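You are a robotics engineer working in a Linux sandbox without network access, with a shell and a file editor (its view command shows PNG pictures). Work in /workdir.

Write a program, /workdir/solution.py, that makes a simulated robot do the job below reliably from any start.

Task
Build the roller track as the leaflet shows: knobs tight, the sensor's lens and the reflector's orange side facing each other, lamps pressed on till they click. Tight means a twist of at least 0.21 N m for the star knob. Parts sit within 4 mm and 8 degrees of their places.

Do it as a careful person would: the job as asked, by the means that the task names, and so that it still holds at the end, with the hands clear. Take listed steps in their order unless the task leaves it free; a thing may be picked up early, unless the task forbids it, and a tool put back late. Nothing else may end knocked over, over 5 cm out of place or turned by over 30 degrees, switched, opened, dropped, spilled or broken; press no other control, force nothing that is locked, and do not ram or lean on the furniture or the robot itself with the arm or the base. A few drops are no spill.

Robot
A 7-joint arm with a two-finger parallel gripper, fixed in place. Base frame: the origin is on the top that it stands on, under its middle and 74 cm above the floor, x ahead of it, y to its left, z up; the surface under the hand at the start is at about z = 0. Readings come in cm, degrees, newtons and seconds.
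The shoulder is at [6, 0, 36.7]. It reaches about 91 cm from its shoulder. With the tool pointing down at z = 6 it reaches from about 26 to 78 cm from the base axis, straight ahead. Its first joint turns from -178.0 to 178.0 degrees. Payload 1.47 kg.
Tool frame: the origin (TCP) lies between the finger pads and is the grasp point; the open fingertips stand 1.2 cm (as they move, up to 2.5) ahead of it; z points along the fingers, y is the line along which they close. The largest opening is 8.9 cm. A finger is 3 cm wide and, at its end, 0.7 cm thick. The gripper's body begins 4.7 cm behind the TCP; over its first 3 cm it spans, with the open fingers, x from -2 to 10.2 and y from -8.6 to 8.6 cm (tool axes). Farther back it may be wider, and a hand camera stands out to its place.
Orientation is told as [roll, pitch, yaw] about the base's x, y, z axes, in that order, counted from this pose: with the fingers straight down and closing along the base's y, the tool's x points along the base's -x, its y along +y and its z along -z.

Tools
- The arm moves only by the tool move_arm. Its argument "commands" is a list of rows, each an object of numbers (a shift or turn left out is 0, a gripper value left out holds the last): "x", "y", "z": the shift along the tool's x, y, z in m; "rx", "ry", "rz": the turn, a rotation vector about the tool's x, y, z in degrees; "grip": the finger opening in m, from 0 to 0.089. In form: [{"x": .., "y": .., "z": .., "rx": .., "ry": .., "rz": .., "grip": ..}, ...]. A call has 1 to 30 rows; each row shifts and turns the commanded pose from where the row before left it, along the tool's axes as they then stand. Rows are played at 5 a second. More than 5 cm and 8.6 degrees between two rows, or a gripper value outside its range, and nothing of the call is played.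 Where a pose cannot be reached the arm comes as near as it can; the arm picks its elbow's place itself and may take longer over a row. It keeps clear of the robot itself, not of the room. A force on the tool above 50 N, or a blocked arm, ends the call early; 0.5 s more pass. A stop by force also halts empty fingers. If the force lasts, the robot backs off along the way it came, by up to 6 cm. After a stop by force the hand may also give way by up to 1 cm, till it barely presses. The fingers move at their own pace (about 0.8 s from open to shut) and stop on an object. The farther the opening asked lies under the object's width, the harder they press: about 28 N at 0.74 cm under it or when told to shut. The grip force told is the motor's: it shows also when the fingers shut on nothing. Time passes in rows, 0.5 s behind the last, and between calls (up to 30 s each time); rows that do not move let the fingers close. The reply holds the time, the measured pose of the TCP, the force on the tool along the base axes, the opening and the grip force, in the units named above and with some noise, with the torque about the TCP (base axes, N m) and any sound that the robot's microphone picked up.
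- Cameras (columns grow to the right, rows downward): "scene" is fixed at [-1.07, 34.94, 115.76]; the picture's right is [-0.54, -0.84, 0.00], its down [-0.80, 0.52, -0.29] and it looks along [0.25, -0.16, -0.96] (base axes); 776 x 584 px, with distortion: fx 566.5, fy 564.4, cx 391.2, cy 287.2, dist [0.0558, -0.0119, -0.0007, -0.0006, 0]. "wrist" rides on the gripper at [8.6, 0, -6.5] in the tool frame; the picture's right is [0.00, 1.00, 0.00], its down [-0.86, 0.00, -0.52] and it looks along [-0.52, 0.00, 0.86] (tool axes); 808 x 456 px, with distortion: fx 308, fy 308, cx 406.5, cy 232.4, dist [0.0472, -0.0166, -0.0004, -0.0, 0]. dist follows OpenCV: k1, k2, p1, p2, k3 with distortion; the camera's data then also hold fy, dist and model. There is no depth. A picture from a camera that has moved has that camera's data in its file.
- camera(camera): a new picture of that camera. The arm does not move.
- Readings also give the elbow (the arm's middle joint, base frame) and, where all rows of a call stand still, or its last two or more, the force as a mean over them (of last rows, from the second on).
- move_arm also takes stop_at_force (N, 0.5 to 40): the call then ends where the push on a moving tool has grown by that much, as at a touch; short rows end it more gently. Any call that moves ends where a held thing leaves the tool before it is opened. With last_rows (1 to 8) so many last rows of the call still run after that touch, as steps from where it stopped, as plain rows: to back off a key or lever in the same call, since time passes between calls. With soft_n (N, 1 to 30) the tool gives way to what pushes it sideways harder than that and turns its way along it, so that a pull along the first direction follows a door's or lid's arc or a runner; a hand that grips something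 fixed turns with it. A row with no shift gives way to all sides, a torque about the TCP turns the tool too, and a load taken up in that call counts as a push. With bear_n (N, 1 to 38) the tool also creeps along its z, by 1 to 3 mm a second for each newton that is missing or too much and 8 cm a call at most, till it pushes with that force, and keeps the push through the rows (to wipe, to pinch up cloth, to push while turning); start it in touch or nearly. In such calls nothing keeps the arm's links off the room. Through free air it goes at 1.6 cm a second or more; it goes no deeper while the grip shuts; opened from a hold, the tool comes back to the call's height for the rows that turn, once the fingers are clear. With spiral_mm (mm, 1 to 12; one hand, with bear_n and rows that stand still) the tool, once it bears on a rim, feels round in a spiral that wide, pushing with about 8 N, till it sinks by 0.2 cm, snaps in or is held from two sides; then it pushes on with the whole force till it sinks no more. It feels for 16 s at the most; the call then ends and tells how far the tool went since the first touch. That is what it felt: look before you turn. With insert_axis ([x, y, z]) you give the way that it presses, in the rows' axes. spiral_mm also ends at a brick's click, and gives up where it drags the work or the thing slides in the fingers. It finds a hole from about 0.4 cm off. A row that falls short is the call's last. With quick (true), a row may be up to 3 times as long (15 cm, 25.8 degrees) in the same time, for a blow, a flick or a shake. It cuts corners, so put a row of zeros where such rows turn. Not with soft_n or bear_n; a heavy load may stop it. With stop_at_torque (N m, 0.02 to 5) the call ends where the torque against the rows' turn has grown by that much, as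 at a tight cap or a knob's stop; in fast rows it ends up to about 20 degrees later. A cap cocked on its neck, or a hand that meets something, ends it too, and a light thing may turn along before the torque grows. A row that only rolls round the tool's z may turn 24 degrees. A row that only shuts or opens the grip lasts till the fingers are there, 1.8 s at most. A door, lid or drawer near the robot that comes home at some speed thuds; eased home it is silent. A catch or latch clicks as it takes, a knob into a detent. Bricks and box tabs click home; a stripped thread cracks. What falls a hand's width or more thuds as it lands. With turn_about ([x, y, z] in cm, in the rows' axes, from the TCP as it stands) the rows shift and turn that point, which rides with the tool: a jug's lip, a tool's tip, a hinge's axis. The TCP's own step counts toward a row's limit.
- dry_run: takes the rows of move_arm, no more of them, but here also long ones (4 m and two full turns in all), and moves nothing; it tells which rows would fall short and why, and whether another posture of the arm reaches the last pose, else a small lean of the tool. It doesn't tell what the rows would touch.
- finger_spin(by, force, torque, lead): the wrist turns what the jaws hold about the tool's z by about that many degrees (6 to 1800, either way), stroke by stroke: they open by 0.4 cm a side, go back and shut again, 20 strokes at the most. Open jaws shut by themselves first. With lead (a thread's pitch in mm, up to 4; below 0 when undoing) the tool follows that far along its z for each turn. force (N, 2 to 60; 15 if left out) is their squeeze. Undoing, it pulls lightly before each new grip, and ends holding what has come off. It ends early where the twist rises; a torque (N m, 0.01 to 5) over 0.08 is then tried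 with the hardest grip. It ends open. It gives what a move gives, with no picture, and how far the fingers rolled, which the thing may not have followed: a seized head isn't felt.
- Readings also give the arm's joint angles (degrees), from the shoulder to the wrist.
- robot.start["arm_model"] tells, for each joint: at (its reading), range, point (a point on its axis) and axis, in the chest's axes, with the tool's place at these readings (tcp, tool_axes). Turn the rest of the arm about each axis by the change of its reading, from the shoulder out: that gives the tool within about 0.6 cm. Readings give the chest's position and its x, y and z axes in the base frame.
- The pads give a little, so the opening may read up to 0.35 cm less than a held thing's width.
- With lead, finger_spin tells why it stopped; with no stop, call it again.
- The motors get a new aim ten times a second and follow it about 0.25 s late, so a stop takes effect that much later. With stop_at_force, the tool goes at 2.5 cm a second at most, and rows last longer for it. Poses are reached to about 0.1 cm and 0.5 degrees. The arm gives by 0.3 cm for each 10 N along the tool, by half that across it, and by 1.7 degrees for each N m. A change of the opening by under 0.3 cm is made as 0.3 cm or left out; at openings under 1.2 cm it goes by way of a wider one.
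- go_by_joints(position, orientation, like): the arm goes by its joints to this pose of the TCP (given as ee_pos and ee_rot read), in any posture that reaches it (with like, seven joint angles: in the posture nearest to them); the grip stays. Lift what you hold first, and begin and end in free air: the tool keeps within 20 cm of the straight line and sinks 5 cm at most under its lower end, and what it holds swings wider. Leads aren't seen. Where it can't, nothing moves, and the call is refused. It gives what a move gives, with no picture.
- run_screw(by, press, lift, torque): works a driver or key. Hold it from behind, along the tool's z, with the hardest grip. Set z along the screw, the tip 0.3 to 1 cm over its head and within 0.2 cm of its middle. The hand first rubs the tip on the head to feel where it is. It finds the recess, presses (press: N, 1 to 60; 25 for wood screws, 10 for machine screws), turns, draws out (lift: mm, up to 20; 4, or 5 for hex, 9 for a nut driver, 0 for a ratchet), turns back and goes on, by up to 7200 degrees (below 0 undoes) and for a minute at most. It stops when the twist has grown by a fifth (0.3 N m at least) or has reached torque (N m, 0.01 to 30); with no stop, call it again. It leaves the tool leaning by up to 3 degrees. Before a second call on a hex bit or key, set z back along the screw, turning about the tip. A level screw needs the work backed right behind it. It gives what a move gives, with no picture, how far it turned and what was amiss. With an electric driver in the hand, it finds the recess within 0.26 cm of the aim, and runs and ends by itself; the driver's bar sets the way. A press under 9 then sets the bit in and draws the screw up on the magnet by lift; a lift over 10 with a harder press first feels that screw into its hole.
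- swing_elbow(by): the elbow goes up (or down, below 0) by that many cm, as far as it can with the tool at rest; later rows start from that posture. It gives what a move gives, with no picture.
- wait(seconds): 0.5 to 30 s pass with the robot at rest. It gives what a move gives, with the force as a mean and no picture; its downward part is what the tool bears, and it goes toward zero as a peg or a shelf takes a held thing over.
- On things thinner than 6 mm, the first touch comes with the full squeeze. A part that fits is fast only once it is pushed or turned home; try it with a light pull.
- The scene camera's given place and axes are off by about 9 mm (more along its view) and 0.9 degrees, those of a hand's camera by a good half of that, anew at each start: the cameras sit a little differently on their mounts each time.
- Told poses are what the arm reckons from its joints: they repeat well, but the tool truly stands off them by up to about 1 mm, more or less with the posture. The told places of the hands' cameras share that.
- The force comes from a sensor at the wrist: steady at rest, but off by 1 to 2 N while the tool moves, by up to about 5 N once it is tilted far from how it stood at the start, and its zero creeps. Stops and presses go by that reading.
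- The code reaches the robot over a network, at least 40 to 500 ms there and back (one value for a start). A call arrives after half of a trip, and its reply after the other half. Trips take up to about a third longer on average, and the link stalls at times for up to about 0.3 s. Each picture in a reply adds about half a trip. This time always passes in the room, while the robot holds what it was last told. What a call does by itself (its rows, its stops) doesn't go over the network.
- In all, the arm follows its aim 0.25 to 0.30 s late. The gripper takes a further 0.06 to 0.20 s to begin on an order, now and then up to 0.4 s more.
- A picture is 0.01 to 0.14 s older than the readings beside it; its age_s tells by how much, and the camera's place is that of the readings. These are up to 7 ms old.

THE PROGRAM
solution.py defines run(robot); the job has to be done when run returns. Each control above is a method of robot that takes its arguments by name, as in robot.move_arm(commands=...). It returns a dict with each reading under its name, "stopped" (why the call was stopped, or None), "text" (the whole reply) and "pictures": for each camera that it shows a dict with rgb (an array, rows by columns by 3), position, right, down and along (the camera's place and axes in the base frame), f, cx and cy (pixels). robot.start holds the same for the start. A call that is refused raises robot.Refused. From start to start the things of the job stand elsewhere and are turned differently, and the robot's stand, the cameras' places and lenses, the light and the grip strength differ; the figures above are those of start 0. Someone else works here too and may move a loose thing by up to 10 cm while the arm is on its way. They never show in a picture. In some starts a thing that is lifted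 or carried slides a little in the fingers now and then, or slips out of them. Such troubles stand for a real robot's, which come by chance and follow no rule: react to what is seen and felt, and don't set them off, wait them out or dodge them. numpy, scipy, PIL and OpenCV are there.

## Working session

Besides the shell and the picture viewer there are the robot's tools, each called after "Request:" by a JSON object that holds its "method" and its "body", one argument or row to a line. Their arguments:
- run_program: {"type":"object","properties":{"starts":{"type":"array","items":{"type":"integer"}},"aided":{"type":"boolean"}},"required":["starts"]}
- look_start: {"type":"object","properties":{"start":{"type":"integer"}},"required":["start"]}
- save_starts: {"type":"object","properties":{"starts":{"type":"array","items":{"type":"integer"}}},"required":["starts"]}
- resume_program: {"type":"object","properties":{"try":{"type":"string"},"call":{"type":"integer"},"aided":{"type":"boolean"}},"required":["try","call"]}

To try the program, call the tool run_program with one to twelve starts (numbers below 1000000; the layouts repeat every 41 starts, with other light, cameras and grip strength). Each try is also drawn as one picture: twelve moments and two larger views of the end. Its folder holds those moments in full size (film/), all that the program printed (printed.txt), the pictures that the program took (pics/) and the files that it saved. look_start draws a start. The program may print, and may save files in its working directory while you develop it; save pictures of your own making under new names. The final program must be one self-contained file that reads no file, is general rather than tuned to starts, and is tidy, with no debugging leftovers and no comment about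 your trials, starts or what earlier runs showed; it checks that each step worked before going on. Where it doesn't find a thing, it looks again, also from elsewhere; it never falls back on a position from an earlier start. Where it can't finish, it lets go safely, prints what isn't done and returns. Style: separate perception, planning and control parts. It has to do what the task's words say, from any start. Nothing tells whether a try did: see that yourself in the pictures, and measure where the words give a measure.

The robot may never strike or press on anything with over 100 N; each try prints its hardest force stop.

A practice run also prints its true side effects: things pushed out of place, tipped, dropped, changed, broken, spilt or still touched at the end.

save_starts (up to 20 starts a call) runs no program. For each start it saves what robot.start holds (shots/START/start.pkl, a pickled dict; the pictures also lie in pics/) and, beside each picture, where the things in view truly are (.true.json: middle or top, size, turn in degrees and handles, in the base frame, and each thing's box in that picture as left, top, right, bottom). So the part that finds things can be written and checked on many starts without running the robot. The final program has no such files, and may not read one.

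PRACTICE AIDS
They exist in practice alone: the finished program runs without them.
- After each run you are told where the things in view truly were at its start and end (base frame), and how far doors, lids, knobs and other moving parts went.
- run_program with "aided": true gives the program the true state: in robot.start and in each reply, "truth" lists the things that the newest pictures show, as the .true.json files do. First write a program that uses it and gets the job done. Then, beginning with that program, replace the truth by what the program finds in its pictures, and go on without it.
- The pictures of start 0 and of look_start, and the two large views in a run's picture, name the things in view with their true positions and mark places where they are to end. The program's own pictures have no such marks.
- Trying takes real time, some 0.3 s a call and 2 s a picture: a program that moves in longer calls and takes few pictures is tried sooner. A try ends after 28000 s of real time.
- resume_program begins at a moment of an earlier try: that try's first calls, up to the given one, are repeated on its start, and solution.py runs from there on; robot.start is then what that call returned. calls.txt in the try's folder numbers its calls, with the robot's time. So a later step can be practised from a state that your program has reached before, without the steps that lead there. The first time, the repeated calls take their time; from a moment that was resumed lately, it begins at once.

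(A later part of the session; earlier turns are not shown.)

```bash
cd /workdir && ls && wc -l src/* && cat src/a_head.py src/b_geometry.py src/c_shapes.py
```

```text
__pycache__
ba.py
dev.py
ex.py
geo0.py
he0.npy
kin.py
m0.py
m1.py
mont.py
pfit.py
pics
poses0.pkl
rect.py
runs
shots
solution.py
src
start0
t.py
v
xp.py
   13 src/a_head.py
  247 src/b_geometry.py
  128 src/c_shapes.py
  263 src/d_vision.py
   86 src/f_kinematics.py
   80 src/k_arm.py
  817 total
"""Builds the roller track that the leaflet shows.

Parts of this file: geometry and the shapes of the kit; perception (pictures to poses);
planning (grips, views and free paths); control (the arm); the job itself.
Lengths are in cm. A pose is a 4 x 4 matrix in the robot's base frame.
"""
import itertools
import re

import cv2
import numpy as np
from scipy import ndimage
from scipy.spatial.transform import Rotation


# ======================================================================================
# Geometry
# ======================================================================================

X, Y, Z = np.eye(3)


def unit(v):
    return v / (np.linalg.norm(v, axis=-1, keepdims=True) + 1e-12)


def spin(axis, degrees):
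    """Rotation matrices about coordinate axis 0, 1 or 2."""
    angle = np.radians(degrees)
    i, j = (axis + 1) % 3, (axis + 2) % 3
    matrix = np.zeros(np.shape(angle) + (3, 3))
    matrix[..., axis, axis] = 1
    matrix[..., i, i] = matrix[..., j, j] = np.cos(angle)
    matrix[..., j, i] = np.sin(angle)
    matrix[..., i, j] = -np.sin(angle)
    return matrix


def pose(position=(0, 0, 0), rotation=np.eye(3)):
    matrix = np.eye(4)
    matrix[:3, :3], matrix[:3, 3] = rotation, position
    return matrix


def turned(axis, degrees):
    return pose(rotation=spin(axis, degrees))


def flat_pose(x, y, yaw, z=0.0):
    return pose((x, y, z), spin(2, yaw))


def inverse(matrix):
    return pose(-matrix[:3, :3].T @ matrix[:3, 3], matrix[:3, :3].T)


def apply(matrix, points):
    return np.asarray(points, float) @ matrix[:3, :3].T + matrix[:3, 3]


def shifted(matrix, by):
    return pose(matrix[:3, 3] + by, matrix[:3, :3])


def nudged(matrix, step):
    """The pose shifted by step[:3] and turned about its origin by the vector step[3:] (rad)."""
    return pose(matrix[:3, 3] + step[:3], Rotation.from_rotvec(step[3:]).as_matrix() @ matrix[:3, :3])


def difference(a, b):
    """The step that nudges pose a into pose b."""
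    return np.r_[b[:3, 3] - a[:3, 3], Rotation.from_matrix(b[:3, :3] @ a[:3, :3].T).as_rotvec()]


def apart(a, b):
    """Distance (cm) and angle (degrees) between two poses."""
    step = difference(a, b)
    return np.linalg.norm(step[:3]), np.degrees(np.linalg.norm(step[3:]))


def between(a, b, shift=1.0, angle=5.0):
    """Poses on the straight way from a (left out) to b, at most shift and angle apart."""
    step = difference(a, b)
    far, turn = apart(a, b)
    count = int(max(1, np.ceil(far / shift), np.ceil(turn / angle)))
    return [nudged(a, step * (i + 1) / count) for i in range(count)]


def angle_between(a, b):
    return np.degrees(np.arccos(np.clip(unit(a) @ unit(b), -1, 1)))


def heading(v):
    return np.degrees(np.arctan2(v[1], v[0]))


def wrapped(degrees):
    return (degrees + 180) % 360 - 180


def aligning(a, b):
    """The smallest rotation that takes direction a to direction b."""
    axis = np.cross(a, b)
    return Rotation.from_rotvec(unit(axis) * np.arctan2(np.linalg.norm(axis), a @ b)).as_matrix()


class Solid:
    """A union of painted boxes and cylinders; a cylinder's axis is its own z."""

    def __init__(self, round_, centre, axes, half, paint):
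        self.round, self.centre, self.axes, self.half, self.paint = round_, centre, axes, half, paint

    def fields(self):
        return self.round, self.centre, self.axes, self.half, self.paint

    def __len__(self):
        return len(self.round)

    def __add__(self, other):
        return union([self, other])

    def __getitem__(self, which):
        return Solid(*(field[which] for field in self.fields()))

    def at(self, matrix):
        return Solid(self.round, apply(matrix, self.centre), matrix[:3, :3] @ self.axes, self.half, self.paint)

    def bounds(self):
        """Lower and upper corners of a box along the axes around each piece."""
        boxy = np.einsum('nij,nj->ni', np.abs(self.axes), self.half)
        along = np.abs(self.axes[:, :, 2])
        rounded = along * self.half[:, 2:] + np.sqrt(np.clip(1 - along ** 2, 0, 1)) * self.half[:, :1]
        reach = np.where(self.round[:, None], rounded, boxy)
        return self.centre - reach, self.centre + reach

    def distance(self, points, limit=3.0):
        """Signed distance of each point from the surface, capped at limit (one or one a point)."""
        flat = points.reshape(-1, 3)
        result = np.broadcast_to(limit, points.shape[:-1]).astype(float).ravel()
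        low, high = self.bounds()
        margin = result.max()
        close = ((low - margin < flat.max(0)) & (high + margin > flat.min(0))).all(1)
        for i in np.nonzero(close)[0]:
            near = np.nonzero(((flat > low[i] - margin) & (flat < high[i] + margin)).all(1))[0]
            local = np.abs((flat[near] - self.centre[i]) @ self.axes[i])
            if self.round[i]:
                out = np.c_[np.hypot(local[:, 0], local[:, 1]), local[:, 2]] - self.half[i, 1:]
            else:
                out = local - self.half[i]
            gap = np.sqrt((np.maximum(out, 0) ** 2).sum(1)) + np.minimum(out.max(1), 0)
            result[near] = np.minimum(result[near], gap)
        return result.reshape(points.shape[:-1])

    def cast(self, eye, rays):
        """Where unit rays from eye first hit: depth (inf if not), piece (-1 if not), normal."""
        depth, piece, normal = np.full(len(rays), np.inf), np.full(len(rays), -1), np.zeros_like(rays)
        offset = self.centre - eye
        reach = (self.half ** 2).sum(1)
        span = (offset ** 2).sum(1)
        along = offset @ rays.T
        i, k = np.nonzero((span < reach)[:, None] | ((along > 0) & ((span - reach)[:, None] < along ** 2)))
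        if not len(i):
            return depth, piece, normal
        start = -np.einsum('ni,nij->nj', offset, self.axes)[i]
        way = np.einsum('ni,nij->nj', rays[k], self.axes[i])
        way[np.abs(way) < 1e-9] = 1e-9
        middle, spread = -start / way, self.half[i] / np.abs(way)
        enter, leave = middle - spread, middle + spread
        tube = self.round[i]
        a = (way[tube, :2] ** 2).sum(1)
        b = (start[tube, :2] * way[tube, :2]).sum(1) / a
        root = b * b - ((start[tube, :2] ** 2).sum(1) - self.half[i[tube], 0] ** 2) / a
        root = np.sign(root) * np.sqrt(np.abs(root))
        enter[tube, :2], leave[tube, :2] = (-b - root)[:, None], (-b + root)[:, None]
        first = enter.max(1)
        hits = np.nonzero((first < leave.min(1)) & (first > 0))[0]
        hits = hits[np.argsort(first[hits], kind='stable')]
        hits = hits[np.unique(k[hits], return_index=True)[1]]
        face = enter[hits].argmax(1)
        local = -np.eye(3)[face] * np.sign(way[hits])
        side = tube[hits] & (face < 2)
        local[side] = unit((start[hits] + first[hits, None] * way[hits])[side] * (1, 1, 0))
        depth[k[hits]], piece[k[hits]] = first[hits], i[hits]
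        normal[k[hits]] = np.einsum('nij,nj->ni', self.axes[i[hits]], local)
        return depth, piece, normal

    def outline(self, eye, spacing):
        """Points and tangents on all edges, and on the cylinders' flanks as seen from eye."""
        points, tangents = [], []
        for tube, centre, axes, half in zip(self.round, self.centre, self.axes, self.half):
            if tube:
                count = int(max(8, 2 * np.pi * half[0] / spacing))
                ring = spin(2, np.arange(count) * 360 / count)
                local = [ring[:, :, 0] * half[0] + end * half[2] * Z for end in (-1, 1)]
                way = [ring[:, :, 1]] * 2
                seen_from = (eye - centre) @ axes
                spread = np.degrees(np.arccos(min(1, half[0] / (np.hypot(*seen_from[:2]) + 1e-9))))
                steps = spaced(half[2], spacing)[:, None] * Z
                for side in (-1, 1):
                    local.append(spin(2, heading(seen_from) + side * spread)[:, 0] * half[0] + steps)
                    way.append(np.broadcast_to(Z, steps.shape))
            else:
                local, way = [], []
                for axis in range(3):
                    steps = spaced(half[axis], spacing)[:, None] * np.eye(3)[axis]
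                    corners = np.roll([(0, 1, 1), (0, 1, -1), (0, -1, 1), (0, -1, -1)], axis, 1) * half
                    local.append((corners[:, None] + steps).reshape(-1, 3))
                    way.append(np.broadcast_to(np.eye(3)[axis], local[-1].shape))
            points.append(np.concatenate(local) @ axes.T + centre)
            tangents.append(np.concatenate(way) @ axes.T)
        return np.concatenate(points), np.concatenate(tangents)

    def skin(self, spacing):
        """Points on the outer surface, with their normals and paints."""
        points, normals, paints = [], [], []
        for tube, centre, axes, half, paint in zip(*self.fields()):
            local, out = [], []
            steps = [np.linspace(-h, h, int(np.ceil(2 * h / spacing)) + 1) for h in half]
            if tube:
                count = int(max(8, 2 * np.pi * half[0] / spacing))
                ring = spin(2, np.arange(count) * 360 / count)[:, :, 0]
                local.append((ring * half[0] + steps[2][:, None, None] * Z).reshape(-1, 3))
                out.append(np.tile(ring, (len(steps[2]), 1)))
            for axis in ((2,) if tube else range(3)):
                for side in (-1, 1):
                    grid = [[side * half[i]] if i == axis else steps[i] for i in range(3)]
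                    face = np.stack(np.meshgrid(*grid), -1).reshape(-1, 3)
                    local.append(face[np.hypot(face[:, 0], face[:, 1]) < half[0]] if tube else face)
                    out.append(np.broadcast_to(side * np.eye(3)[axis], local[-1].shape))
            points.append(np.concatenate(local) @ axes.T + centre)
            normals.append(np.concatenate(out) @ axes.T)
            paints.append(np.full(len(points[-1]), paint))
        points, normals, paints = map(np.concatenate, (points, normals, paints))
        outer = self.distance(points + 0.02 * normals) > 0.01
        return points[outer], normals[outer], paints[outer]


def spaced(half, spacing):
    count = int(max(1, round(2 * half / spacing)))
    return ((np.arange(count) + 0.5) / count * 2 - 1) * half


def union(solids):
    return Solid(*(np.concatenate(field) for field in zip(*(solid.fields() for solid in solids))))


def box(xs, ys, zs, paint):
    ends = np.array([xs, ys, zs], float)
    half = np.abs(ends[:, 1] - ends[:, 0]) / 2
    return Solid(np.array([False]), ends.mean(1)[None], np.eye(3)[None], half[None], np.array([paint]))


def rod(radius, zs, paint, at=(0, 0)):
    centre = np.array([[at[0], at[1], np.mean(zs)]], float)
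    half = np.array([[radius, radius, abs(zs[1] - zs[0]) / 2]])
    return Solid(np.array([True]), centre, np.eye(3)[None], half, np.array([paint]))


def around(middle, half):
    return middle - half, middle + half


# ======================================================================================
# The shapes of the kit, its holders and the hand
# ======================================================================================

BLUE, CYAN, YELLOW, ORANGE, RED, GREEN, WOOD, BLACK, WHITE, METAL, PLAIN = range(11)

# The frame's x points to the lamp's side, its y from the end stop to the first roller.
FRAME_TOP = 6.0
ROLLER_SLOTS = 17.85 - 4.6 * np.arange(8)
STOP_SLOT = -18.55
STUDS = [(x, y) for x in (10.0, -10.0) for y in (15.2, -11.8)]
STUD_TOP = 7.1
SOCKET_X, SOCKET_Y = 12.55, -4.0
POST, POST_SEAT = (13.7, 6.0), 11.0
RAIL_PLATE = 0.3
RACK_SLOTS = 4.18 * np.arange(8) - 16.0
RACK_STOP, RACK_FLOOR, RACK_AXLE = 16.7, 0.8, 2.4
BOARD_TOP = 1.2
PEGS = [(-12.0 + 7.5 * i, 3.0) for i in range(4)]
HOLDERS = [(-11.5, -3.0), (-4.5, -3.0)]
LAMP_HEIGHT = 3.4


def socket_shape(x, y, zs, paint):
    walls = []
    for side in (-1, 1):
        walls.append(box((x + side * 0.58, x + side * 1.25), around(y, 1.25), zs, paint))
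        walls.append(box(around(x, 0.58), (y + side * 0.58, y + side * 1.25), zs, paint))
    return union(walls)


def frame_shape():
    pieces = []
    cuts = [-20.45, *around(STOP_SLOT, 0.28)]
    cuts += [edge for slot in ROLLER_SLOTS[::-1] for edge in around(slot, 0.6)] + [20.45]
    length = around(0, 20.45)
    for side in (-1, 1):
        strip = (7.8 * side, 9.0 * side)
        pieces += [box(strip, cuts[i:i + 2], (4.8, FRAME_TOP), BLUE) for i in range(0, len(cuts), 2)]
        pieces += [box(strip, (cuts[2], 20.45), (3.5, 4.8), BLUE), box(strip, cuts[:2], (3.0, 4.8), BLUE),
                   box(strip, (cuts[2], -17.0), (3.0, 3.5), BLUE), box(strip, (-20.45, -17.0), (2.5, 3.0), BLUE),
                   box((9.0 * side, 11.3 * side), length, (4.0, FRAME_TOP), BLUE),
                   box((9.0 * side, 9.8 * side), length, (0.3, 4.0), BLUE),
                   box((9.0 * side, 12.0 * side), length, (0.0, 0.3), BLUE),
                   socket_shape(SOCKET_X * side, SOCKET_Y, (3.5, FRAME_TOP), BLUE)]
    pieces += [box((-9.0, 9.0), around(y, 0.97), (0.0, 2.15), METAL) for y in (-15.0, 0.0, 15.0)]
    pieces += [rod(0.3, (FRAME_TOP, STUD_TOP), METAL, stud) for stud in STUDS]
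    pieces += [box((11.3, 15.6), around(POST[1], 2.0), (5.0, FRAME_TOP), BLUE),
               rod(0.75, (FRAME_TOP, 10.0), BLACK, POST), rod(1.86, (10.0, POST_SEAT), BLACK, POST),
               rod(0.9, (POST_SEAT, POST_SEAT + 0.65), BLACK, POST)]
    return union(pieces)


def rack_shape():
    cuts = [-18.0] + [edge for slot in RACK_SLOTS for edge in around(slot, 0.55)] + [RACK_STOP - 0.4]
    pieces = [box((-18.0, 18.1), (-9.45, 9.45), (0, RACK_FLOOR), WOOD)]
    for side in (-1, 1):
        wall = (7.65 * side, 9.45 * side)
        pieces += [box(cuts[i:i + 2], wall, (2.1, 3.0), WOOD) for i in range(0, len(cuts), 2)]
        pieces += [box((cuts[0], cuts[-1]), wall, (RACK_FLOOR, 2.1), WOOD),
                   box((15.3, cuts[-1]), (4.9 * side, 7.65 * side), (RACK_FLOOR, 3.0), WOOD),
                   box((17.1, 18.1), (4.9 * side, 9.45 * side), (RACK_FLOOR, 3.0), WOOD)]
    return union(pieces)


def board_shape():
    pieces = [box((-15.0, 15.0), (-5.5, 5.5), (0, BOARD_TOP), WOOD)]
    pieces += [rod(0.27, (BOARD_TOP, 2.1), WOOD, peg) for peg in PEGS]
    pieces += [socket_shape(x, y, (BOARD_TOP, 2.8), WOOD) for x, y in HOLDERS]
    return union(pieces)


def roller_shape(paint):
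    return union([rod(1.25, (-7.15, 7.15), paint), rod(0.3, (-8.8, 8.8), METAL),
                  rod(1.22, (7.15, 7.3), BLACK), rod(1.22, (-7.3, -7.15), BLACK)])


def stop_shape():
    return union([box((-0.2, 0.2), (-8.8, 8.8), (z, z + 1.4), WHITE if i % 2 else RED)
                  for i, z in enumerate(1.4 * np.arange(5) - 3.5)])


def rail_shape():
    """The origin lies on the underside, midway between the holes; the wall is on the +x side."""
    return (box((-1.25, 1.95), (-18.7, 18.7), (0, RAIL_PLATE), YELLOW)
            + box((1.95, 2.25), (-18.7, 18.7), (0, 2.37), YELLOW))


def hand_tip(opening):
    """How far the fingertips stand ahead of the TCP."""
    return np.sqrt(5.5 ** 2 - (opening / 2 - 0.9) ** 2) - 3.0


def finger_shapes(opening, grow=0.0):
    tip, pieces = hand_tip(opening), []
    for side in (-1, 1):
        def across(near, far):
            return side * (opening / 2 + near - grow), side * (opening / 2 + far + grow)
        pieces += [box(around(0, 1.55 + grow), across(0, 0.65), (tip - 4.0, tip + grow), BLACK),
                   box(around(0, 0.95 + grow), across(0.65, 1.2), (tip - 4.0, tip - 0.85 + grow), BLACK),
                   box(around(0, 1.4 + grow), across(0.2, 1.7), (tip - 7.0, tip - 4.0 + grow), BLACK),
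                   box(around(0, 1.1 + grow), across(1.7, 4.5), (tip - 8.5, tip - 5.0 + grow), BLACK)]
    return union(pieces)


FRAME, RACK, BOARD = frame_shape(), rack_shape(), board_shape()
PEDESTAL = box((-22.0, 13.9), (-13.1, 21.3), (6.7, 10.1), BLACK) + rod(15.0, (0.0, 6.7), BLACK)
LEAFLET = box((0.0, 0.3), (-21.0, 21.0), (0.0, 30.2), WHITE).at(pose((0, 0, 0.3), spin(1, 30)))

SHAPES = {
    'steel roller': roller_shape(METAL),
    'brake roller': roller_shape(ORANGE),
    'end stop': stop_shape(),
    'guide rail': rail_shape(),
    'star knob': rod(0.81, (0, 2.58), BLACK) + rod(1.48, (2.58, 3.87), BLACK),
    'sensor': union([box(around(0, 0.48), around(0, 0.48), (0, 4.85), METAL),
                     box(around(0, 1.06), around(0, 0.96), (4.85, 8.0), CYAN),
                     rod(0.6, (1.06, 1.2), RED).at(pose((0, 0, 6.4), spin(1, 90)))]),
    'reflector': union([box(around(0, 0.48), around(0, 0.48), (0, 4.85), METAL),
                        box(around(0, 0.57), around(0, 1.58), (4.85, 8.0), WHITE),
                        box((0.57, 0.61), around(0, 1.4), (5.02, 7.82), ORANGE)]),
    'green lamp': union([rod(1.86, (0, 0.8), BLACK), rod(1.83, (0.8, LAMP_HEIGHT), GREEN),
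                         rod(0.9, (LAMP_HEIGHT, LAMP_HEIGHT + 0.65), BLACK)]),
    'red lamp': union([rod(1.86, (0, 0.8), BLACK), rod(1.85, (0.8, LAMP_HEIGHT), RED),
                       rod(1.86, (LAMP_HEIGHT, LAMP_HEIGHT + 0.15), BLACK)]),
}
```

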